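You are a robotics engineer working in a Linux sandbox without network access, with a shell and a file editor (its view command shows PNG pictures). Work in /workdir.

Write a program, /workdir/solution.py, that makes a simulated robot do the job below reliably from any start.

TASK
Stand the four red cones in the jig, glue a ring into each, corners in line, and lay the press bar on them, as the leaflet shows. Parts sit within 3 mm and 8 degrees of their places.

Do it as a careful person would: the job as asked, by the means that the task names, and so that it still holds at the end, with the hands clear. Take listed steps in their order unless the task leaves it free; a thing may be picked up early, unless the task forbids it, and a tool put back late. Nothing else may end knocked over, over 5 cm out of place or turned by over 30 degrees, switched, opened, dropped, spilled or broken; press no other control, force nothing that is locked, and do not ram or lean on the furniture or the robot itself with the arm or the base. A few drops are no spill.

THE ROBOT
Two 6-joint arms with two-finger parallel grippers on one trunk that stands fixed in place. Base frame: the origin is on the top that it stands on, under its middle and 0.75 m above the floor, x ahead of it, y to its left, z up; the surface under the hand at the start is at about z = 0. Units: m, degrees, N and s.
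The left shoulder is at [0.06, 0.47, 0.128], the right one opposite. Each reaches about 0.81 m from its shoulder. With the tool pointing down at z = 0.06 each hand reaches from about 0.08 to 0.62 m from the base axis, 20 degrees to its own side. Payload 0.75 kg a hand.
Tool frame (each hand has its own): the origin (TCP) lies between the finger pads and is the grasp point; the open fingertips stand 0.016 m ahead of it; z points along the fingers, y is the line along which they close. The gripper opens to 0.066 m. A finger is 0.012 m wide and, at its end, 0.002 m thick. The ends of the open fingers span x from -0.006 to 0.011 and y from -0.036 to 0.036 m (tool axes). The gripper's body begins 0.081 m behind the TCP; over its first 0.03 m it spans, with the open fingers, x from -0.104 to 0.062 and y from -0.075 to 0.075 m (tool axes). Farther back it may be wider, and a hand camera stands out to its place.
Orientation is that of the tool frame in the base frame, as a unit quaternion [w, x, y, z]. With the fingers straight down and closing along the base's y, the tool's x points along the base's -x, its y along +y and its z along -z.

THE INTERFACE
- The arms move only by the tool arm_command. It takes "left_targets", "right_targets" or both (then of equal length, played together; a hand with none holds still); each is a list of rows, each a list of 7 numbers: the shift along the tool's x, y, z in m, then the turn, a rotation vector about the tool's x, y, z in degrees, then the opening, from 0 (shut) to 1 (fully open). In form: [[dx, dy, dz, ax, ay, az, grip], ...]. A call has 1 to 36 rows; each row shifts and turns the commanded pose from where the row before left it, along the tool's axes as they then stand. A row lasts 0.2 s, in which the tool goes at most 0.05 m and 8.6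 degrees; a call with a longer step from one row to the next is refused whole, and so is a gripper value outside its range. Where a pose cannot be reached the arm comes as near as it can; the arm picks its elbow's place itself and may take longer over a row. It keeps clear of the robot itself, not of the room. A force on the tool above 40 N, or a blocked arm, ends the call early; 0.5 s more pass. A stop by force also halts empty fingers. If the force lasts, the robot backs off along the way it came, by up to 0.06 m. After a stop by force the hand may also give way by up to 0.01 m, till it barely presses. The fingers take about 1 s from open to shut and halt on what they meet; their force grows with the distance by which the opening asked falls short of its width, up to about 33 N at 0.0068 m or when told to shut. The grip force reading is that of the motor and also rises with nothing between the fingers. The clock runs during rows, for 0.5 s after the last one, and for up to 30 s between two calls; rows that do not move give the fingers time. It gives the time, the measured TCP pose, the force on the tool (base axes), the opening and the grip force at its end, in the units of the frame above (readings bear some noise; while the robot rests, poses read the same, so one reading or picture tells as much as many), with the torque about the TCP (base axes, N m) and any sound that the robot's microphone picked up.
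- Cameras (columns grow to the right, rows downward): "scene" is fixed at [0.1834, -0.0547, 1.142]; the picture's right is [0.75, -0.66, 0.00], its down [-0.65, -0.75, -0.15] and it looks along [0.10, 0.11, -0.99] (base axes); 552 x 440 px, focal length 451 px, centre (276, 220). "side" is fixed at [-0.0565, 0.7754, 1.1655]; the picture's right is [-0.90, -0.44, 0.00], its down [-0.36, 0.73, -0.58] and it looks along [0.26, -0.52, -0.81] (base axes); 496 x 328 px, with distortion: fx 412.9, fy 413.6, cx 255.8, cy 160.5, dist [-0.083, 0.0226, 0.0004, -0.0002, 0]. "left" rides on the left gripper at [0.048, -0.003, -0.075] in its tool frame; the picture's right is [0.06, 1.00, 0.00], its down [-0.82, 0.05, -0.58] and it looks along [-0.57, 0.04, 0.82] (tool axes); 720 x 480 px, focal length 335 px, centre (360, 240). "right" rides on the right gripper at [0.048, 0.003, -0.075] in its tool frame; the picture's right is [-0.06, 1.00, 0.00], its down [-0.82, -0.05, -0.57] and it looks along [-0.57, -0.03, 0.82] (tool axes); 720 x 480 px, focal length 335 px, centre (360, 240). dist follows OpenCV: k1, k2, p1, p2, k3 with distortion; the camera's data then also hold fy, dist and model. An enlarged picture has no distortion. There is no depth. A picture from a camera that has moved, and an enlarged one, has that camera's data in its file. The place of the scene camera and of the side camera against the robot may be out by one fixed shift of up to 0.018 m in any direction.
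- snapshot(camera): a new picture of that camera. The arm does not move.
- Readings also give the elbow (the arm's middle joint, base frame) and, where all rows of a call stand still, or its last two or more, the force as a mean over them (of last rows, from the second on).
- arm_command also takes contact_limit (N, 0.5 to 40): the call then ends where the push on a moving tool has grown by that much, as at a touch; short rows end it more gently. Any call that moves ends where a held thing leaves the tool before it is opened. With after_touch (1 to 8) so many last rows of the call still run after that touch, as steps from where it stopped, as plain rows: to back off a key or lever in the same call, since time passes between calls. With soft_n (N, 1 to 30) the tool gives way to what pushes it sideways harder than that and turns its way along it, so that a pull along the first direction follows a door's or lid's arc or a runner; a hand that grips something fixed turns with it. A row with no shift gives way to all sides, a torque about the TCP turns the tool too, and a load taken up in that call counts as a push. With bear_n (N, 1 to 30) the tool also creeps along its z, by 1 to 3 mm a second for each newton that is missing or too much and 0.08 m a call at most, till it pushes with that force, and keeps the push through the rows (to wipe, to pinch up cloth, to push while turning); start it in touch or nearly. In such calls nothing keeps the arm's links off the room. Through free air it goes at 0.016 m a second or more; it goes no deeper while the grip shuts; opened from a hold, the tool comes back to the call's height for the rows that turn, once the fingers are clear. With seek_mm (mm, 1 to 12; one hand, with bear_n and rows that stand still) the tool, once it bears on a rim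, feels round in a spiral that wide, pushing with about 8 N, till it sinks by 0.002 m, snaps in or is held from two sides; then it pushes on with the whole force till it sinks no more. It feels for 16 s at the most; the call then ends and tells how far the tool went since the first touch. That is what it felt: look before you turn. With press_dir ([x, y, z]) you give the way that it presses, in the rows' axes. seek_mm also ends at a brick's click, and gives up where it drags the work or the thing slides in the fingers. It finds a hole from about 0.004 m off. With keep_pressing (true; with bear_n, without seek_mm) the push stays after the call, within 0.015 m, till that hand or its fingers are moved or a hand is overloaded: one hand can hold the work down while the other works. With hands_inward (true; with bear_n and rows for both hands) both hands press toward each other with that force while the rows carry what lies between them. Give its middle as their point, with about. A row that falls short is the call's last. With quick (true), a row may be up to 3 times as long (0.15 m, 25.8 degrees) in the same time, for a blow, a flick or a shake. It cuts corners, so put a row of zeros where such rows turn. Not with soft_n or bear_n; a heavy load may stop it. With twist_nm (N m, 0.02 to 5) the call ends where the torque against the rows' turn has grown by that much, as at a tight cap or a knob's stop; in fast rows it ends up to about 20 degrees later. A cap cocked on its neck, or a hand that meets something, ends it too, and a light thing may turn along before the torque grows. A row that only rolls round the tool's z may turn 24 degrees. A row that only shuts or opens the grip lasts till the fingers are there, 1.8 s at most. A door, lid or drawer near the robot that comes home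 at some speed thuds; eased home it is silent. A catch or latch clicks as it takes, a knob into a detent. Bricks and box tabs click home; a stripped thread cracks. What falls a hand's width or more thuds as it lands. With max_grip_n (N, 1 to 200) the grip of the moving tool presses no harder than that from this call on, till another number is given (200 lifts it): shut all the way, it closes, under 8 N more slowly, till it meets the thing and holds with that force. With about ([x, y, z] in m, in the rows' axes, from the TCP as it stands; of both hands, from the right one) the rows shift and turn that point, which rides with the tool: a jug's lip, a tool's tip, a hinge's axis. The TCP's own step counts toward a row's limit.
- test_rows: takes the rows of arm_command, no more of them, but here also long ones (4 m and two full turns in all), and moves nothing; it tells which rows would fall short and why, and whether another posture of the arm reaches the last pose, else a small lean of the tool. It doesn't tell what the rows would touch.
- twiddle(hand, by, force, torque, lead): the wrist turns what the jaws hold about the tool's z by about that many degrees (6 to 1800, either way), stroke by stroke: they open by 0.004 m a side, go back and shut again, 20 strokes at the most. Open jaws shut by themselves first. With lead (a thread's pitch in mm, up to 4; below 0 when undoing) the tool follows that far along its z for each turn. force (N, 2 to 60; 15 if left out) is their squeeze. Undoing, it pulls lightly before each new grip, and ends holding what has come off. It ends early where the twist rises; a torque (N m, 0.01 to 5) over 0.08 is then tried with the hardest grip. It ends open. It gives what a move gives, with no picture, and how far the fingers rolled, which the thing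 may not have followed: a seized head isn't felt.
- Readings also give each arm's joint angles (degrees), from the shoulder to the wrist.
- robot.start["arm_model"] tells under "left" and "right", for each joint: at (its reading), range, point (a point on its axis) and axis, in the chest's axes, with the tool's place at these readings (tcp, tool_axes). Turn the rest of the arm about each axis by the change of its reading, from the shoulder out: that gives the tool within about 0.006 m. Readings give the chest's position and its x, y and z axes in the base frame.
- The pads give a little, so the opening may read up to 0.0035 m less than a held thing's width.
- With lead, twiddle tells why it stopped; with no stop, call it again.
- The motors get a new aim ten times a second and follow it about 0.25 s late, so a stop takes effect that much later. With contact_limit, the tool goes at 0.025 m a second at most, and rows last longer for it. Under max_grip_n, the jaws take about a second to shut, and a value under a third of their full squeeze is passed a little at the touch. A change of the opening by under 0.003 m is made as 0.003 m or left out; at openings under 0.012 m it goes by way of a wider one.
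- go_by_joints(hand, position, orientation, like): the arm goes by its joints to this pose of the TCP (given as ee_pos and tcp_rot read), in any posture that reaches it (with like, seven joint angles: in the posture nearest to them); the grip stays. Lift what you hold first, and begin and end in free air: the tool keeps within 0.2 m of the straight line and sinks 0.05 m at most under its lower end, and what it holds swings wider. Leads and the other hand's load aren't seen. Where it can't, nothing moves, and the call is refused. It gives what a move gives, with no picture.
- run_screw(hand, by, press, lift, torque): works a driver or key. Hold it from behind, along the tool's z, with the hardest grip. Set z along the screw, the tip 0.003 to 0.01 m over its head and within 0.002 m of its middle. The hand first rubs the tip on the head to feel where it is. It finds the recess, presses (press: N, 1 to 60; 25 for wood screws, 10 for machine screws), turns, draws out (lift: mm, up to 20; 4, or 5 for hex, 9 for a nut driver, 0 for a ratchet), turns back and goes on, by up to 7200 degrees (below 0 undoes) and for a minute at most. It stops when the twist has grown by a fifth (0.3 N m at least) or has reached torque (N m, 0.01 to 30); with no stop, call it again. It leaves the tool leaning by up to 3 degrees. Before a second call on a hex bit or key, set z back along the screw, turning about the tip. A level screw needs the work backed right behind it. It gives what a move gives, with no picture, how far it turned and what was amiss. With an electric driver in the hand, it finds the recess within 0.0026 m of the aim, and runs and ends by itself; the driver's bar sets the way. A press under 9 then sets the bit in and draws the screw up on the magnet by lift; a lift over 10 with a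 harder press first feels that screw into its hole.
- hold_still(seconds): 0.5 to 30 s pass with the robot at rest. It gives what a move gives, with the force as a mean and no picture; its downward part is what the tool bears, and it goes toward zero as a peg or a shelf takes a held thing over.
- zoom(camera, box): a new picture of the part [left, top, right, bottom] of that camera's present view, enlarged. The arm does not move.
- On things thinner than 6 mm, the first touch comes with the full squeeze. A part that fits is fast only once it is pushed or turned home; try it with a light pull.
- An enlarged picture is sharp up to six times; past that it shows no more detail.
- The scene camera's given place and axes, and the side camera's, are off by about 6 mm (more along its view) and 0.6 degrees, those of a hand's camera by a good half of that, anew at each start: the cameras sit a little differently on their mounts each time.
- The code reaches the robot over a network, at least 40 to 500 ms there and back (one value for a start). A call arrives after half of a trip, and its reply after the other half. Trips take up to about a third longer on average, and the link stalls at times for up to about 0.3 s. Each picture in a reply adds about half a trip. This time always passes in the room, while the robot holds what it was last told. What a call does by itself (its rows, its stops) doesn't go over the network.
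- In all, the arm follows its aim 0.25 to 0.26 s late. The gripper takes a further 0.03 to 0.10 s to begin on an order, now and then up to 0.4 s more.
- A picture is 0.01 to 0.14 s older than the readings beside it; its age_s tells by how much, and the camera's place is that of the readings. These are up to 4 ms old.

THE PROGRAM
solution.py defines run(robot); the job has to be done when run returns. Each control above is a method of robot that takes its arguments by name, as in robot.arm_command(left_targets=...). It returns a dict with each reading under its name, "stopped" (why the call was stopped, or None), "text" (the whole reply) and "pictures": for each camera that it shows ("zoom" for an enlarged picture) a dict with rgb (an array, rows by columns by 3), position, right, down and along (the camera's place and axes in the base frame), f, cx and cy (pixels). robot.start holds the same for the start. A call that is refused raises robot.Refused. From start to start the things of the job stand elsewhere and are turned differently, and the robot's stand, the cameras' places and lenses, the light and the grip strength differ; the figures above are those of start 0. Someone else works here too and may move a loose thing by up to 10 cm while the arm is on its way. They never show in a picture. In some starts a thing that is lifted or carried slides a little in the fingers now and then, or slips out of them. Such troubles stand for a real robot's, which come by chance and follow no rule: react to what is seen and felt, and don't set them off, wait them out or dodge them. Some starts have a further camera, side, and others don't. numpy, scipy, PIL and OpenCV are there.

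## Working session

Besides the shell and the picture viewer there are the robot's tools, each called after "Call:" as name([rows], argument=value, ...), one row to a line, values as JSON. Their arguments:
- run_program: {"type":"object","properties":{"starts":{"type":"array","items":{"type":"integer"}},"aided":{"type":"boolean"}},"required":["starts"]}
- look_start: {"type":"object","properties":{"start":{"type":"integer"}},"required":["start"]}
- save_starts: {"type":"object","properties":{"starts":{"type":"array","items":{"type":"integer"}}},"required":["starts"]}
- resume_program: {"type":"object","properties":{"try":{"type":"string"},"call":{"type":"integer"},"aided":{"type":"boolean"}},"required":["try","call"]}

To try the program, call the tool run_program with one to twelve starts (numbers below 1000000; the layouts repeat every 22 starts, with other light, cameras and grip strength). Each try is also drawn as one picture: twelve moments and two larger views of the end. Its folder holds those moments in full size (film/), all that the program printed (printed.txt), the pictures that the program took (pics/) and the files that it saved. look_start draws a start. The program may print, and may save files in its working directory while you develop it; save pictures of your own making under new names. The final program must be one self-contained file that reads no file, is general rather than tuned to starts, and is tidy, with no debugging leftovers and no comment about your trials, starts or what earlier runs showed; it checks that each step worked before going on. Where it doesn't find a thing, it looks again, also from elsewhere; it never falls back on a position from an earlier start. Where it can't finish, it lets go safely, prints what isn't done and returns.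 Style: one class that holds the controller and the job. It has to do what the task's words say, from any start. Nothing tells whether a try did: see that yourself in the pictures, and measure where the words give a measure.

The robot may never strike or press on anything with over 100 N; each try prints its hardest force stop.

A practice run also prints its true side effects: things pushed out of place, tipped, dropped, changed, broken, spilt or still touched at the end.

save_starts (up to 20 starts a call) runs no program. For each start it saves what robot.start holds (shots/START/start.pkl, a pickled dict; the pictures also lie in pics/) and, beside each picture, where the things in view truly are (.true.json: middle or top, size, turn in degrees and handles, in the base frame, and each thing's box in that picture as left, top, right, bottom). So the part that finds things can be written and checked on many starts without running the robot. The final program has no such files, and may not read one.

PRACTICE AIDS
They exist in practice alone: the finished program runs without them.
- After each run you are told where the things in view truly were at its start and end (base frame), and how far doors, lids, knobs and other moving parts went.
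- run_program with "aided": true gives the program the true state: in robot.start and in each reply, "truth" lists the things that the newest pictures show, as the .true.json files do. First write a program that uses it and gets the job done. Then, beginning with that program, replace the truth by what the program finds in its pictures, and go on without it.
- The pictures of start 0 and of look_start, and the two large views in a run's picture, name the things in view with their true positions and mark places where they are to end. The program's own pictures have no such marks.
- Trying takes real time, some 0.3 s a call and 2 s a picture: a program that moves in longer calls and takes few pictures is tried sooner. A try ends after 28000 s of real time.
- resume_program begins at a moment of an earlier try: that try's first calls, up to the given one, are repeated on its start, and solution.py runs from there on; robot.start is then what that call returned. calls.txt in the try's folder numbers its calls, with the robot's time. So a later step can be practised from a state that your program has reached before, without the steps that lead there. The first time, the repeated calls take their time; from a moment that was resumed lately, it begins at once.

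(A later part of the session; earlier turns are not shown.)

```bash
    def glide(self, hand, *tools, speed=0.5, pressing=False):
        self.play(hand, self.line(hand, *tools), speed, pressing)

    def travel(self, hand, tool):
        """Goes to a tool pose by a free way."""
        goal, load = self.posture(hand, tool), self.arms[hand].load
        if goal is None:
            raise RuntimeError(f"the {hand} arm can't reach there")
        self.play(hand, self.route(hand, self.joints(hand), goal), GRIPS[label_of(load)].pace if load else 1.2)

''')
EOF
python3 /tmp/e2.py && cat > src/g_job.py <<'EOF'

    # ------------------------------------------------------------ finding things

    def park(self, *hands):
        for hand in hands:
            if abs(self.joints(hand) - PARKED).max() > 5:
                self.play(hand, self.route(hand, self.joints(hand), PARKED), 1.2)
            if self.arms[hand].adrift:
                self.realign(hand)

    def check_seat(self, name, socket, seat):
        """Counts a part as seated if it has been seen close enough to its seat; tells whether."""
        miss = inv(seat) @ self.nodes[name].local
        if norm(miss[:3, 3]) > 0.004 or norm(rotvec(miss)) > 7:
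            return False
        self.set_node(name, "jig", seat, spread(0.3, 0.3, 0.5, 0.4, 0.4, 0.4))
        self.seated[label_of(name), socket] = name
        if label_of(name) == "ring" and self.last_let_go > self.fresh_until[socket] + 5:
            self.unglued.append(socket)
        return True

    def search_seats(self, view, label):
        """Looks for the missing parts of a kind in their seats, where they may have fallen."""
        for socket in range(KINDS[label].count):
            ready = label != "ring" or ("cone", socket) in self.seated
            if ready and self.missing(label) and (label, socket) not in self.seated:
                name, seat = self.missing(label)[0], seats_of(label, socket)[0]
                self.set_node(name, "jig", seat, spread(3, 3, 5, 3, 3, 2))
                if not self.observe(self.close_up(name) if view.source == "scene" else view, name):
                    del self.nodes[name]
                elif not self.check_seat(name, socket, seat):
                    self.hand_over(name, None, spread(3, 3, 3, 3, 3, 3))

    def close_up(self, name):
        return self.zoom("scene", carry(self.place(name), kind_of(name).balls[:, :3]))

    def review(self, view):
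        """Forgets the loose things that have gone from their places and looks for all missing."""
        if "jig" in self.nodes:
            self.observe(view, "jig")
        for name in self.loose() if view.source == "scene" else ():
            self.add_doubt(name, 0.01 * self.nodes[name].wander)
            if not self.observe(view, name) and self.observe(self.close_up(name), name) is False:
                self.forget(name)
        for label in KINDS:
            self.discover(view, label)
            if label in self.strayed and label in SEAT_HEIGHT:
                self.search_seats(view, label)

    def survey(self):
        """Looks with the scene camera, then from above with the hands', till all is found."""
        self.review(self.snapshot("scene"))
        if self.missing(*KINDS):
            self.park(*SIDE)
            self.review(self.snapshot("scene"))
        for hand, spot, yaw in LOOKOUTS:
            lookout = pose(spot, tool_axes(yaw, -15))
            if self.missing(*KINDS) and self.strain(hand, [lookout]) < np.inf:
                self.travel(hand, lookout)
                self.review(self.snapshot(hand))
                self.review(self.snapshot("scene"))
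                self.park(hand)
        if self.missing("jig"):
            raise RuntimeError("the jig isn't to be found")

    def calibrate_arm(self, hand):
        """Finds how the arm's readings are out, from the bench as its camera sees it."""
        side = SIDE[hand]
        for spot, yaw, pitch in (((-0.03, 0.22, 0.24), -70, -5), ((0, 0.3, 0.2), 10, -25)):
            spot = self.place("jig")[:3, 3] + np.multiply(spot, [1, side, 1])
            self.travel(hand, pose(spot, tool_axes(yaw * side, pitch)))
            view = self.snapshot(hand)
            for name in self.things():
                self.observe(view, name)
        self.park(hand)

    # ------------------------------------------------------------ taking hold

    def way_in(self, hand, name, grasp):
        """The cost of bringing the open hand round a thing and of lifting it."""
        tool = self.place(name) @ grasp
        if tool[2, 2] > -0.2 or lowest_point(fingertips(FULL_OPENING), tool) < 0.002:
            return np.inf
        return self.strain(hand, [tool @ pose(-STAND_OFF * Z), tool, raised(tool, 0.03)], (name, "bench"))

    def best_grasp(self, label, onward):
        """The easiest way to take a loose thing of a kind; onward adds the cost of what follows.

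        One that has fallen onto the jig is in the way, and goes first.
        """
        grip, options, names = GRIPS[label], [], self.loose(label)
        names = [name for name in names if (abs(self.seen_from("jig", name)[:2, 3]) < (0.05, 0.2)).all()] or names
        for hand, (awkward, style) in itertools.product(SIDE, grip.grasps):
            ways = []
            for name, (cost, yaw) in itertools.product(names, grip.turns):
                grasp = spin(yaw * Z) @ style
                cost += awkward + self.way_in(hand, name, grasp)
                if cost < np.inf:
                    cost += self.effort(hand, self.place(name) @ grasp)
                    ways.append(Record(cost=cost, hand=hand, name=name, grasp=grasp))
            options += sorted(ways, key=lambda way: way.cost)[:2]
        best = Record(cost=np.inf)
        for way in sorted(options, key=lambda way: way.cost):
            if way.cost < best.cost:
                way.cost += onward(way.hand, way.name, way.grasp)
                best = min(best, way, key=lambda way: way.cost)
        if best.cost == np.inf:
            raise RuntimeError(f"neither hand has a way to take a {label}" if names else f"found no {label}")
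        return best.hand, best.name, best.grasp

    def effort(self, hand, tool):
        """A cost of a tool pose that is far from the arm's present posture or from its easiest."""
        joints = self.posture(hand, tool)
        return 0.1 * abs(joints - PARKED).sum() + 0.2 * abs(joints - self.joints(hand)).max()

    def reach_for(self, hand, name, grasp):
        """Brings the open hand round a thing, looking at it all the way in.

        Tells whether that worked: if the thing turns out to lie otherwise, the hand draws back.
        """
        aim, cost = self.place(name) @ grasp, self.way_in(hand, name, grasp)
        self.travel(hand, aim @ pose(-STAND_OFF * Z))
        seen = self.sees(hand, name, "jig")
        if seen and norm(to_twist(inv(aim) @ self.place(name) @ grasp)) < 25 \
                and self.way_in(hand, name, grasp) < cost + 150:
            for distance in (0.032, 0, 0, 0):
                aim = self.place(name) @ grasp
                self.settle(hand, aim @ pose(-distance * Z), 6 if distance else 2, tries=2)
                seen = self.sees(hand, name)
                if not seen or norm((self.place(name) @ grasp - aim)[:3, 3]) > 0.012:
                    self.glide(hand, aim @ pose(-STAND_OFF * Z))
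                    break
                if norm((inv(grasp) @ self.seen_from(name, hand))[:3, 3]) < 0.0022:
                    return True
            else:
                return True
        if not seen:
            self.forget(name)
            self.discover(self.snapshot(hand), label_of(name))
            if name not in self.nodes:
                self.survey()
        return False

    def is_upright(self, name):
        return self.place(name)[2, 2] > 0.95

    def home_of(self, name):
        """Where a loose thing belongs, from the jig: where it is, but for a bottle that has
        fallen over or is a little off its former place."""
        here = inv(self.place("jig")) @ levelled(self.place(name), kind_of(name).rests[0])
        home = self.homes.get(name, here)
        if name == "bottle" and (norm((here - home)[:3, 3]) < 0.03 or not self.is_upright(name)):
            return home
        return here

    def pick(self, label, onward):
        """Grips a thing of a kind and lifts it; gives the hand."""
        grip = GRIPS[label]
        for hand in SIDE:
            self.set_grip(hand, grip.opening)
        for _ in range(5):
            hand, name, grasp = self.best_grasp(label, onward)
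            self.park(other_hand(hand))
            if self.reach_for(hand, name, grasp):
                break
        else:
            raise RuntimeError(f"the {name} doesn't stay in one place")
        arm = self.arms[hand]
        self.set_grip(hand, 0, max_grip_n=grip.force)
        if not grip.widths[0] < arm.width < grip.widths[1]:
            self.add_doubt(name, self.nodes[name].wander)
            raise RuntimeError(f"the fingers missed the {name}")
        arm.load, arm.grasp, self.homes[name] = name, self.seen_from(name, hand), self.home_of(name)
        self.hand_over(name, hand, spread(2, 2, 2, 1.5, 1.5, 1.5))
        self.glide(hand, raised(self.place(hand), 0.03))
        if not self.sees(hand, name):
            raise RuntimeError(f"the {name} doesn't show in the hand")
        return hand

    # ------------------------------------------------------------ setting down

    def best_seat(self, hand, name, grasp, socket):
        """The cost of the easiest seat for a thing held so, and that seat."""
        label, options = label_of(name), []
        grip, touched = GRIPS[label], (name, self.seated.get(("cone", socket)))
        for seat in seats_of(label, socket):
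            tools = [raised(self.place("jig") @ seat, height) @ grasp
                     for height in np.linspace(grip.hover, grip.release, 3)]
            cost = self.strain(hand, tools, touched)
            if cost < np.inf:
                cost += self.way_back(hand, tools[-1], touched)[0] + self.effort(hand, tools[0])
            options.append((cost, seat))
        return min(options, key=lambda option: option[0])

    def fetch(self, label, socket):
        """Takes a thing of a kind; gives the hand and the seat to which it is to go."""
        hand = self.pick(label, lambda *way: self.best_seat(*way, socket)[0])
        name, held = self.load_of(hand)
        cost, seat = self.best_seat(hand, name, inv(held), socket)
        if cost == np.inf:
            raise RuntimeError(f"the {name} can't be brought to its seat as it is held")
        return hand, seat

    def tool_for(self, hand, seat, height):
        """The tool pose that holds the hand's load at a height above a pose on the jig."""
        return raised(self.place("jig") @ seat, height) @ inv(self.load_of(hand)[1])

    def look_at_load(self, hand):
        """The hand's camera looks, and the scene camera at the nozzle and at the bar's holes."""
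        name = self.arms[hand].load
        if not self.sees(hand, name, "jig", *self.things("cone")):
            raise RuntimeError(f"the {name} doesn't show in the hand")
        for point in carry(self.place(name), CLOSE_UPS.get(name, np.zeros((0, 3)))):
            self.look_closely("scene", point, 0.08, "jig", *self.things("cone"), name)

    def hover(self, hand, seat, height):
        self.travel(hand, self.tool_for(hand, seat, height))
        self.look_at_load(hand)

    def bring(self, hand, seat, height, within):
        """Moves the load to a height above a pose on the jig, till it is seen there."""
        for _ in range(4):
            self.settle(hand, self.tool_for(hand, seat, height), within)
            self.look_at_load(hand)
            if self.miss(hand, self.tool_for(hand, seat, height)) < within + 1.5:
                break

    def way_back(self, hand, tool, touched):
        """The cost of the easiest way for the open hand to draw back, and that way."""
        ways = []
        for swing in (0, 15, -15, 30, -30):
            swung = pose(tool[:3, 3], turn(swing * Z) @ tool[:3, :3])
            way = between(tool, swung @ pose(-WITHDRAWAL * Z), 3)
            ways.append((self.strain(hand, way, touched) + abs(swing), way))
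        return min(ways, key=lambda way: way[0])

    def let_go(self, hand, *touched):
        """Opens the hand and draws it back; fingers that are caught in something rise first."""
        arm = self.arms[hand]
        opening, arm.load = arm.opening, None
        self.set_grip(hand, opening)
        for _ in range(4):
            if arm.width < opening - 0.003:
                self.set_grip(hand, max(arm.width - 0.003, 0))
                self.glide(hand, raised(self.place(hand), 0.003), speed=0.2)
                self.set_grip(hand, opening)
        self.glide(hand, *self.way_back(hand, self.place(hand), touched)[1])

    def release(self, hand, socket, seat):
        """Lets the load drop into its seat, draws back and checks that it sits there."""
        name, self.last_let_go = self.arms[hand].load, self.clock
        self.set_node(name, "jig", seat, spread(2, 2, 3, 2, 2, 2))
        try:
            self.let_go(hand, name, self.seated.get(("cone", socket)))
            if not (self.sees(hand, name, "jig", *self.seated.values()) and self.check_seat(name, socket, seat)):
                raise RuntimeError(f"the {name} doesn't sit right")
        finally:
            if name not in self.seated.values():
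                self.forget(name)

    def best_rest(self, hand, name, grasp, home, planned):
        """The cost of the easiest way to set a thing down at or near its home, and its pose then.

        One that has turned in the fingers since the planned grasp may have to land a little askew.
        """
        parts, home, best = kind_of(name).parts, self.place("jig") @ home, (np.inf, None)
        shifts = [(0, 0), *itertools.product((0.025, 0.05, 0.1, 0.15), range(0, 360, 45))]
        for (reach, bearing), yaw, way in itertools.product(
                shifts, sorted(range(-180, 180, 15), key=abs), (grasp, *between(grasp, planned, 2))):
            cost = 20000 * reach + 10 * min(abs(yaw), 60) + 40 * norm(rotvec(inv(grasp) @ way))
            if cost < best[0]:
                place = pose(home[:3, 3] + reach * turn(bearing * Z)[:, 0], turn(yaw * Z) @ home[:3, :3])
                place = place @ way @ inv(grasp)
                place = raised(place, lowest_point(parts, home) - lowest_point(parts, place))
                cost += self.strain(hand, [raised(place, height) @ grasp for height in (0.03, 0)],
                                    ["bench"], (name, inv(grasp)))
                if cost < best[0]:
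                    cost += self.way_back(hand, place @ grasp, (name, "bench"))[0] / 4
                    best = min(best, (cost, inv(self.place("jig")) @ place), key=lambda option: option[0])
        return best

    def carry_home(self, hand):
        """Takes the load to above the place where it is to be set down; gives that place."""
        name, planned = self.arms[hand].load, self.arms[hand].grasp
        for step in range(3):
            cost, place = self.best_rest(hand, name, inv(self.load_of(hand)[1]), self.homes[name], planned)
            if cost == np.inf:
                raise RuntimeError(f"there is no room to set the {name} down")
            if not step or self.miss(hand, self.tool_for(hand, place, 0.03)) > 30:
                self.travel(hand, self.tool_for(hand, place, 0.03))
                self.sees(hand, name, "jig")
            else:
                break
        return place

    def set_down(self, hand, place):
        name = self.arms[hand].load
        self.settle(hand, self.tool_for(hand, place, -0.001), 3, 0.4, tries=2)
        self.set_on_bench(name, self.place(name), kind_of(name).rests[0], 4)
        self.let_go(hand, name, "bench")

    # ------------------------------------------------------------ the steps

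    def prepare(self):
        for hand in SIDE:
            self.calibrate_camera(hand)
        self.park(*SIDE)
        self.survey()
        for hand in SIDE:
            self.calibrate_arm(hand)
        self.calibrated = True

    def stand_cone(self, socket):
        hand, seat = self.fetch("cone", socket)
        self.hover(hand, seat, GRIPS["cone"].hover)
        self.bring(hand, seat, 0.03, 3)
        self.settle(hand, self.tool_for(hand, seat, GRIPS["cone"].release), 2.5, tries=3)
        self.release(hand, socket, seat)

    def best_bead(self, hand, socket, grasp):
        """The cost of the easiest way to draw the nozzle along a seat, and the bottle's poses.

        The nozzle points at the middle of the stretch, so that it leans clear of the rim.
        """
        best, cone = (np.inf, None), self.seated["cone", socket]
        for tilt, yaw, roll in itertools.product((25, 35, 45, 55), range(0, 360, 30), range(-50, 51, 25)):
            cost, span = (tilt - 25) ** 2 / 6, 120 if tilt < 50 else 90
            axes = tool_axes(yaw, tilt, roll - heading(grasp[:3, 2]))
            bead = [pose(glue_spot(socket, yaw + k), axes) @ inv(NOZZLE) for k in range(-span, span + 1, 30)]
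            tools = [raised(self.place("jig") @ dab, height) @ grasp for height in (0.04, 0) for dab in bead[::2]]
            if cost < best[0] and self.posture(hand, tools[0]) is not None:
                cost += self.effort(hand, tools[0]) + self.strain(hand, tools, [cone], ("bottle", inv(grasp)))
                best = min(best, (cost, bead), key=lambda option: option[0])
        return best

    def lay_bead(self, hand, socket, depth):
        """Draws the nozzle round most of a cone's seat, aimed a depth below it."""
        cost, bead = self.best_bead(hand, socket, inv(self.load_of(hand)[1]))
        if cost == np.inf:
            raise RuntimeError("the nozzle can't be brought to the seat")
        middle = len(bead) // 2
        inward = (SOCKET_Y[socket] * Y - carry(bead[0], NOZZLE[:3, 3])) * [1, 1, 0]
        first = pose(0.002 * inward / norm(inward)) @ bead[0]
        self.hover(hand, bead[middle], 0.03)
        self.bring(hand, first, 0.013, 2)
        self.settle(hand, self.tool_for(hand, first, 0), 2.5, 0.3, tries=2)
        for stretch in (bead[1:middle + 1], bead[middle + 1:]):
            self.fresh_until[socket] = self.clock + 2 + OPEN_TIME
            self.glide(hand, *(self.tool_for(hand, dab, -depth) for dab in stretch), speed=0.17, pressing=True)
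        self.glide(hand, raised(self.place(hand), 0.035), speed=1, pressing=True)

    def glue_on(self, socket):
        """The area, in square mm, of the glue that shows on a cone's seat."""
        cone = self.seated["cone", socket]
        view = self.look_closely("scene", self.place(cone)[:3, 3], 0.05, cone)
        corners = np.array([glue_spot(socket, direction) for direction in range(30, 391, 60)])
        middle = np.vstack([np.linspace(a, b, 32, endpoint=False) for a, b in zip(corners, corners[1:])])
        outward = (middle - SOCKET_Y[socket] * Y) * [1, 1, 0] / 0.0275
        seat = middle + np.arange(-4, 4.1)[:, None, None] / 1000 * outward
        return look_up(colour_map(view, "white"), pixel_of(view, carry(self.place("jig"), seat))).sum()

    def put_glue(self, socket):
        hand = self.pick("bottle", lambda hand, _, grasp: self.best_bead(hand, socket, grasp)[0])
        for depth in (0.001, 0.003, 0.005):
            self.lay_bead(hand, socket, depth)
            place = self.carry_home(hand)
            if self.glue_on(socket) > 150:
                return self.set_down(hand, place)
        raise RuntimeError("no glue shows on the seat")

    def check_fresh(self, socket, needed):
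        if self.clock + needed > self.fresh_until[socket]:
            raise RuntimeError("the glue would be dry before the ring is in")

    def glue_ring(self, socket):
        """Puts glue on a cone's seat and sets a ring into it while the glue is fresh."""
        if not self.loose("ring"):
            raise RuntimeError("found no ring")
        self.put_glue(socket)
        hand, seat = self.fetch("ring", socket)
        self.check_fresh(socket, 8)
        self.hover(hand, seat, GRIPS["ring"].hover)
        self.bring(hand, seat, 0.02, 4)
        bite = 0.016 - lowest_point(fingertips(self.arms[hand].width), inv(self.load_of(hand)[1]))
        self.settle(hand, self.tool_for(hand, seat, bite + 0.003), 2, 0.3, tries=2)
        self.check_fresh(socket, 0)
        self.release(hand, socket, seat)

    def stand_bottle(self):
        hand = self.pick("bottle", lambda hand, name, grasp:
                         self.best_rest(hand, name, grasp, self.home_of(name), grasp)[0])
        self.set_down(hand, self.carry_home(hand))

    def hole_misses(self):
        """Where the underside of each of the bar's holes is from the top of its pin."""
        holes = carry(self.seen_from("jig", "bar"), HOLES)
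        return holes - np.sign(holes[:, 1:2]) * PIN_Y * Y - PIN_TOP * Z

    def lay_bar(self):
        hand, seat = self.fetch("bar", 0)
        level = PIN_TOP - SEAT_HEIGHT["bar"] - HOLES[0, 2]
        self.hover(hand, seat, GRIPS["bar"].hover)
        self.bring(hand, seat, level + 0.012, 2)
        for _ in range(8):
            for _ in range(10):
                self.glide(hand, self.tool_for(hand, seat, level + 0.005), speed=0.3)
                if norm(self.hole_misses()[:, :2], axis=1).max() < 0.0012:
                    break
            self.look_at_load(hand)
            if norm(self.hole_misses()[:, :2], axis=1).max() < 0.0018:
                self.glide(hand, self.tool_for(hand, seat, level - 0.008), speed=0.2)
                self.add_doubt("bar", spread(1.5, 0.3, 0.5, 1, 1, 2))
                self.look_at_load(hand)
                if self.hole_misses()[:, 2].max() < -0.003:
                    break
        else:
            raise RuntimeError("the bar doesn't go onto the pins")
        self.glide(hand, self.tool_for(hand, seat, GRIPS["bar"].release), speed=0.2)
        self.release(hand, 0, seat)

    # ------------------------------------------------------------ the job

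    def left_to_do(self):
        """The steps that aren't done, in their order, each with what it is called."""
        cones = [(f"stand a cone in socket {socket + 1}", partial(self.stand_cone, socket))
                 for socket in range(4) if ("cone", socket) not in self.seated]
        rings = [(f"glue a ring into cone {socket + 1}", partial(self.glue_ring, socket))
                 for socket in RING_ORDER if ("ring", socket) not in self.seated]
        bar = [("lay the press bar on the rings", self.lay_bar)] * (("bar", 0) not in self.seated)
        fallen = "bottle" not in self.nodes or not self.is_upright("bottle")
        bottle = [("stand the glue bottle in its place", self.stand_bottle)] * fallen
        return cones + (bottle + rings + bar if rings else bar + bottle)

    def recover(self):
        """Draws the hands back from whatever they were at, sets down what they hold and parks them."""
        self.take_readings(self.robot.hold_still(seconds=1.0))
        for hand, arm in self.arms.items():
            if arm.load:
                self.glide(hand, raised(self.place(hand), 0.05))
                self.set_down(hand, self.carry_home(hand))
            elif arm.grip == 0 or self.gaps(hand, self.joints(hand)).min() < MARGIN:
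                self.let_go(hand, *self.things(), "bench")
        self.park(*SIDE)

    def attempt(self, action):
        """Tells whether an action went through."""
        try:
            action()
        except (RuntimeError, self.robot.Refused) as trouble:
            print("Trouble:", trouble)
            return False
        return True

    def next_step(self):
        """Looks at the bench and takes the first step that is left."""
        if not self.calibrated:
            self.prepare()
        self.survey()
        for _, step in self.left_to_do()[:1]:
            step()

    def work(self):
        self.take_readings(self.robot.hold_still(seconds=0.5))
        troubles = 0
        while self.left_to_do() and troubles < MOST_TROUBLES:
            if not self.attempt(self.next_step):
                troubles += 1
                any(self.attempt(self.recover) for _ in range(3))
        any(self.attempt(self.recover) for _ in range(3))
        for step, _ in self.left_to_do():
            print("Not done:", step)
        for socket in self.unglued:
            print(f"Not done: the ring of cone {socket + 1} fell in where there was no fresh glue")


def run(robot):
    Assembly(robot).work()
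EOF
python3 - <<'EOF'
exec(open('/workdir/dev/ed.py').read())
H='/workdir/dev/harness.py'
cut(H,'    def match_spot','    def play','''    def match_spot(s, camera, label, lying, spot):
        f = super().match_spot(camera, label, lying, spot); P(s.tag(), ' spot', camera, label, lying.height, spot[:2] * 1e3, f'{f.share:.2f} {f.count} m {f.merit:.2f}'); return f
''')
sub(H,'def play(s, hand, path, speed=1.0):','def play(s, hand, path, speed, pressing=False):')
sub(H,'super().play(hand, path, speed)','super().play(hand, path, speed, pressing)')
sub(H,'def route(s, hand, goal):\n        t = time.process_time(); p = super().route(hand, goal)','def route(s, hand, start, goal):\n        t = time.process_time(); p = super().route(hand, start, goal)')
cut(H,'    def best_dabs','    def best_grasp','''    def best_bead(s, hand, socket, grasp):
        t = time.process_time(); c, d = super().best_bead(hand, socket, grasp); B = d[0] if d else np.eye(4); P(s.tag(), f' bead {hand[0]} s{socket} c{c:.0f} az{heading(B[:,2]):.0f} t{angle_between(B[:3,2],-Z):.0f} h{heading((B@grasp)[:,2]):.0f} cpu {time.process_time() - t:.1f}'); return c, d
    def best_rest(s, hand, name, grasp, home, planned):
        t = time.process_time(); c, p = super().best_rest(hand, name, grasp, home, planned); P(s.tag(), f' rest {name} c{c:.0f}', None if p is None else to_twist(inv(home) @ p).round(), 'turned', to_twist(inv(planned) @ grasp).round(), f'cpu {time.process_time() - t:.1f}'); return c, p
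    def check_fresh(s, socket, needed):
        P(s.tag(), f' AGE s{socket} {s.clock - s.fresh_until[socket] + OPEN_TIME:.1f} needed {needed}'); super().check_fresh(socket, needed)
    def check_seat(s, name, socket, seat):
        m = to_twist(inv(seat) @ s.nodes[name].local); r = super().check_seat(name, socket, seat); P(s.tag(), ' SEAT', name, socket, m.round(1), r); return r
    def forget(s, name):
        P(s.tag(), ' FORGET', name); super().forget(name)
    def attempt(s, action):
        def g():
            try: action()
            except (RuntimeError, s.robot.Refused) as e: P(s.tag(), '!! TROUBLE', e); raise
        return super().attempt(g)
''')
cut(H,'    def dots_on','    def hole_misses','''    def glue_on(s, k):
        d = super().glue_on(k); P(s.tag(), f' GLUE {k} area {d:.0f} pic {s.robot.n}'); return d
''')
sub(H,"('prepare', 'pick', 'stand_cone', 'glue_cone', 'glue_cones', 'seat_ring', 'lay_bar', 'recover', 'put_back', 'fetch')","('prepare', 'pick', 'stand_cone', 'lay_bead', 'glue_ring', 'lay_bar', 'recover', 'set_down', 'stand_bottle')")
sub(H,"            try: r = getattr(Assembly, _n)(s, *a, **k)\n            except RuntimeError as e: P(s.tag(), '!! TROUBLE in', _n, e); raise\n","            r = getattr(Assembly, _n)(s, *a, **k)\n")
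sub(H,"if _n not in ('pick', 'put_back', 'fetch') or a[0] == 'bar':","if _n not in ('set_down', 'lay_bead'):")
sub('/workdir/dev/lift.py','job.look(','job.sees(',0)
sub('/workdir/dev/plan6.py',"J.best_dabs(h,0,g,S)[0]+J.best_dabs(h,3,g,S)[0]","J.best_bead(h,0,g)[0]+J.best_bead(h,3,g)[0]")
sub('/workdir/dev/plan6.py',"c,d=J.best_dabs(h,s,g,S);B=d[min(d)];J.dots[s]=list(d)","c,d=J.best_bead(h,s,g);B=d[0];d=dict(enumerate(d))")
EOF
python3 dev/plan6.py 0 9 15 18 | sed -e "s/'//g" -e 's/  */ /g' -e 's/\.\]/]/g' -e 's/\. / /g' | grep -v lookouts; cat dev/det.py
```

```text
 jig [283 -24] cones [l [447 396] s13 p16 c194, l [447 281] s0 p0 c143, l [317 393] s0 p0 c161, l [317 288] s13 p21 c179] 1.5s
 glue r [ 354 -291] s68 p62 [g11 c178 az180 t25 h23, g13 c102 az180 t35 h-0, g21 c87 az180 t25 h-0, g4 c159 az180 t25 h-0] 16.7s
 rings [r [ 506 -364] s30 p0 c38, r [ 386 -395] s15 p0 c33, r [ 182 -262] s0 p9 c29, r [ 185 -372] s15 p1 c27] bar l [405 -15] s28 p87 c33 2.9s
 jig [233 -74] cones [l [397 346] s13 p16 c167, l [267 343] s0 p0 c145, l [267 238] s13 p21 c152, l [397 231] s0 p15 c196] 1.2s
 glue r [ 382 -362] s74 p92 [g14 c191 az180 t45 h27, g10 c152 az0 t25 h156, g22 c53 az180 t25 h-0, g6 c112 az180 t25 h-0] 22.8s
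 rings [r [ 466 -490] s15 p0 c36, r [ 302 -534] s0 p0 c31, r [ 289 -391] s15 p0 c31, r [ 66 -149] s0 p0 c28] bar r [342 -57] s0 p134 c29 3.7s
 jig [233 26] cones [l [397 446] s0 p0 c145, l [397 331] s0 p0 c147, l [267 443] s0 p3 c163, l [267 338] s0 p19 c179] 1.2s
 glue r [ 372 -248] s68 p33 [g1 c518 az-120 t55 h60, g14 c260 az180 t55 h26, g11 c166 az180 t25 h23, g4 c157 az180 t25 h-0] 19.2s
 rings [r [ 410 -443] s42 p0 c41, r [ 216 -335] s15 p0 c36, r [ 125 -120] s15 p16 c31, r [ 20 -318] s28 p0 c59] bar l [359 36] s8 p67 c31 2.6s
 jig [183 -74] cones [l [347 346] s0 p0 c197, l [347 231] s0 p0 c146, l [217 238] s13 p21 c154, l [217 343] s13 p54 c208] 1.2s
 glue r [ 337 -369] s68 p46 [g11 c198 az0 t25 h157, g11 c193 az180 t25 h23, g21 c87 az180 t25 h-0, g4 c158 az180 t25 h-0] 22.0s
 rings [r [ 266 -380] s15 p0 c36, r [ 73 -135] s15 p16 c32, r [ 182 -615] s15 p29 c29, r [ 14 -328] s28 p59 c34] bar l [314 -72] s28 p23 c36 2.8s
exec(open('/workdir/dev/lib.py').read())
import time
def truth_of(st):
    T={}
    for f in glob.glob(f'shots/{st}/pics/*true.json'):
        for t in json.load(open(f))['things']: T[(t['name'],*t['centre'])]=t
    return list(T.values())
CEN={'cone':(0,0,-.0495),'ring':(0,0,.008),'bottle':(0,0,.054),'bar':(0,0,.024)}
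for st in map(int,sys.argv[1:]):
    S=pickle.load(open(f'shots/{st}/start.pkl','rb'))
    def zoom(camera,box):
        p=dict(S['pictures'][camera]);H,W=p['rgb'].shape[:2];k=W/(box[2]-box[0])
        p['rgb']=cv2.warpAffine(p['rgb'],np.array([[k,0,-box[0]*k+.5*k-.5],[0,k,-box[1]*k+.5*k-.5]]),(W,H),flags=cv2.INTER_CUBIC)
        p['f']*=k;p['cx']=(p['cx']-box[0])*k;p['cy']=(p['cy']-box[1])*k;return {'pictures':{'zoom':p}}
    J=Assembly(Record(start=S,zoom=zoom));t=time.time();log=[]
    ms=J.match_spot
    def m2(view,sort,spot):
        f=ms(view,sort,spot);log.append(f'{sort.colour[0:2]}{f.share:.2f}');return f
    J.match_spot=m2
    v=J.view_of('scene',S['pictures']['scene'])
    for k in KINDS: J.discover(v,k)
    T=truth_of(st);out=[]
    for n in J.things():
        if n=='jig': continue
        k=n.split()[0];c=carry(J.place(n),CEN[k]);b=min([t for t in T if k in t['name']],key=lambda t:norm(c-t['centre']))
        ye=wrap(heading(J.place(n)[:,1])-b['yaw']-(90 if k=='bottle' else 0),60 if k=='ring' else 180)
        out.append(f'{norm(c-b["centre"])*1e3:.0f}/{ye:.0f}')
    print(st,len(J.things()),f'{time.time()-t:.1f}s',to_twist(J.place('jig'))[2:5],' '.join(out),'|',' '.join(log))
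```

```bash
cd /workdir && ls && wc -l src/*.py dev/*.py && cat mk.sh && cat src/a*.py src/b*.py
```

```text
dev
lg
mk.sh
pics
runs
shots
solution.py
src
src_v1
start0
v
    15 src/a_head.py
    82 src/b_geom.py
   167 src/c_models.py
   280 src/d_vision.py
   108 src/e_arm.py
   570 src/f_core.py
   477 src/g_job.py
    14 dev/ages.py
    24 dev/an4.py
    23 dev/an5.py
    15 dev/an6.py
    69 dev/base0.py
    12 dev/chk.py
    27 dev/col.py
    28 dev/det.py
    20 dev/e1.py
    35 dev/e2.py
    21 dev/e3.py
    15 dev/e4.py
     9 dev/e5.py
     7 dev/ed.py
    19 dev/fit2.py
    16 dev/fitbar.py
    25 dev/fitbar2.py
    19 dev/fitbottle.py
    30 dev/fitcone.py
    33 dev/fitfinger.py
    33 dev/fitjig0.py
    12 dev/fitjig1.py
    44 dev/fitring.py
    10 dev/fitring2.py
   120 dev/harness.py
    15 dev/lib.py
    13 dev/lift.py
    18 dev/mont.py
    12 dev/mount.py
    25 dev/off.py
   297 dev/old_g_job.py
    36 dev/plan1.py
    32 dev/plan2.py
    19 dev/plan3.py
    10 dev/plan4.py
    13 dev/plan5.py
    24 dev/plan6.py
    14 dev/plan7.py
    23 dev/prof.py
    15 dev/rail.py
    20 dev/rect.py
    24 dev/shape.py
    19 dev/slides.py
     4 dev/starts.py
     4 dev/t1.py
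   113 dev/v0.py
     9 dev/x1.py
    71 dev/x10.py
    35 dev/x2.py
    22 dev/x3.py
     9 dev/x4.py
    14 dev/x5.py
    20 dev/x6.py
     4 dev/x7.py
    15 dev/x8.py
    17 dev/x9.py
    21 dev/x_play.py
  3366 total
#!/bin/bash
# mk.sh final | mk.sh [experiment.py]
cd /workdir
if [ "$1" = final ]; then cat src/*.py > solution.py; else cat src/*.py dev/harness.py $1 > solution.py; fi
python3 -c "import ast;ast.parse(open('solution.py').read())"
"""Stand four cones in the jig, glue a ring into each and lay the press bar on them.

Every part is found by fitting the edges of a solid model to the pictures. The same fits
calibrate the arms, whose readings differ from where the hands truly are.
Lengths are in metres, angles in degrees; a twist is three degrees and three millimetres.
"""
import itertools
from functools import partial
from types import SimpleNamespace as Record

import cv2
import numpy as np
from scipy.spatial import ConvexHull
from scipy.spatial.transform import Rotation

# ---------------------------------------------------------------- geometry

X, Y, Z = np.eye(3)
inv = np.linalg.inv
norm = np.linalg.norm


def turn(vector):
    """Rotation matrix of a rotation vector."""
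    return Rotation.from_rotvec(np.asarray(vector, float), degrees=True).as_matrix()


def rotvec(matrix):
    return Rotation.from_matrix(matrix[:3, :3]).as_rotvec(degrees=True)


def pose(position=(0, 0, 0), rotation=np.eye(3)):
    frame = np.eye(4)
    frame[:3, :3], frame[:3, 3] = rotation, position
    return frame


def spin(vector):
    return pose(rotation=turn(vector))


def carry(frame, points):
    return np.asarray(points) @ frame[:3, :3].T + frame[:3, 3]


def from_twist(twist):
    return pose(np.asarray(twist[3:]) / 1000, turn(twist[:3]))


def to_twist(frame):
    return np.r_[rotvec(frame), frame[:3, 3] * 1000]


def adjoint(frame):
    """Maps a small twist from the given frame into its parent."""
    rotation = frame[:3, :3]
    lever = np.cross(frame[:3, 3] * 1000 * np.pi / 180, rotation.T).T
    return np.block([[rotation, np.zeros((3, 3))], [lever, rotation]])


def spread(*sigmas):
    """Covariance of independent errors."""
    return np.diag(np.square(np.maximum(sigmas, 1e-3)))


def heading(vector):
    return np.degrees(np.arctan2(vector[1], vector[0]))


def angle_between(a, b):
    return np.degrees(np.arctan2(norm(np.cross(a, b)), np.dot(a, b)))


def wrap(angle, period=360.0):
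    return (angle + period / 2) % period - period / 2


def tool_axes(yaw, pitch=0.0, roll=0.0):
    """Fingers down, leant forward by pitch toward the heading yaw, then rolled."""
    return turn(yaw * Z) @ turn((180 - pitch) * Y) @ turn(roll * Z)


def raised(frame, height):
    return pose(height * Z) @ frame


def ramp(value, low, high):
    return np.clip((value - low) / (high - low), 0, 1)


def between(first, last, count):
    """So many poses along the straight way from the first to the last, which is among them."""
    shift, swing = last[:3, 3] - first[:3, 3], rotvec(inv(first) @ last)
    return [pose(first[:3, 3] + share * shift, first[:3, :3] @ turn(share * swing))
            for share in np.arange(1, count + 1) / count]
```

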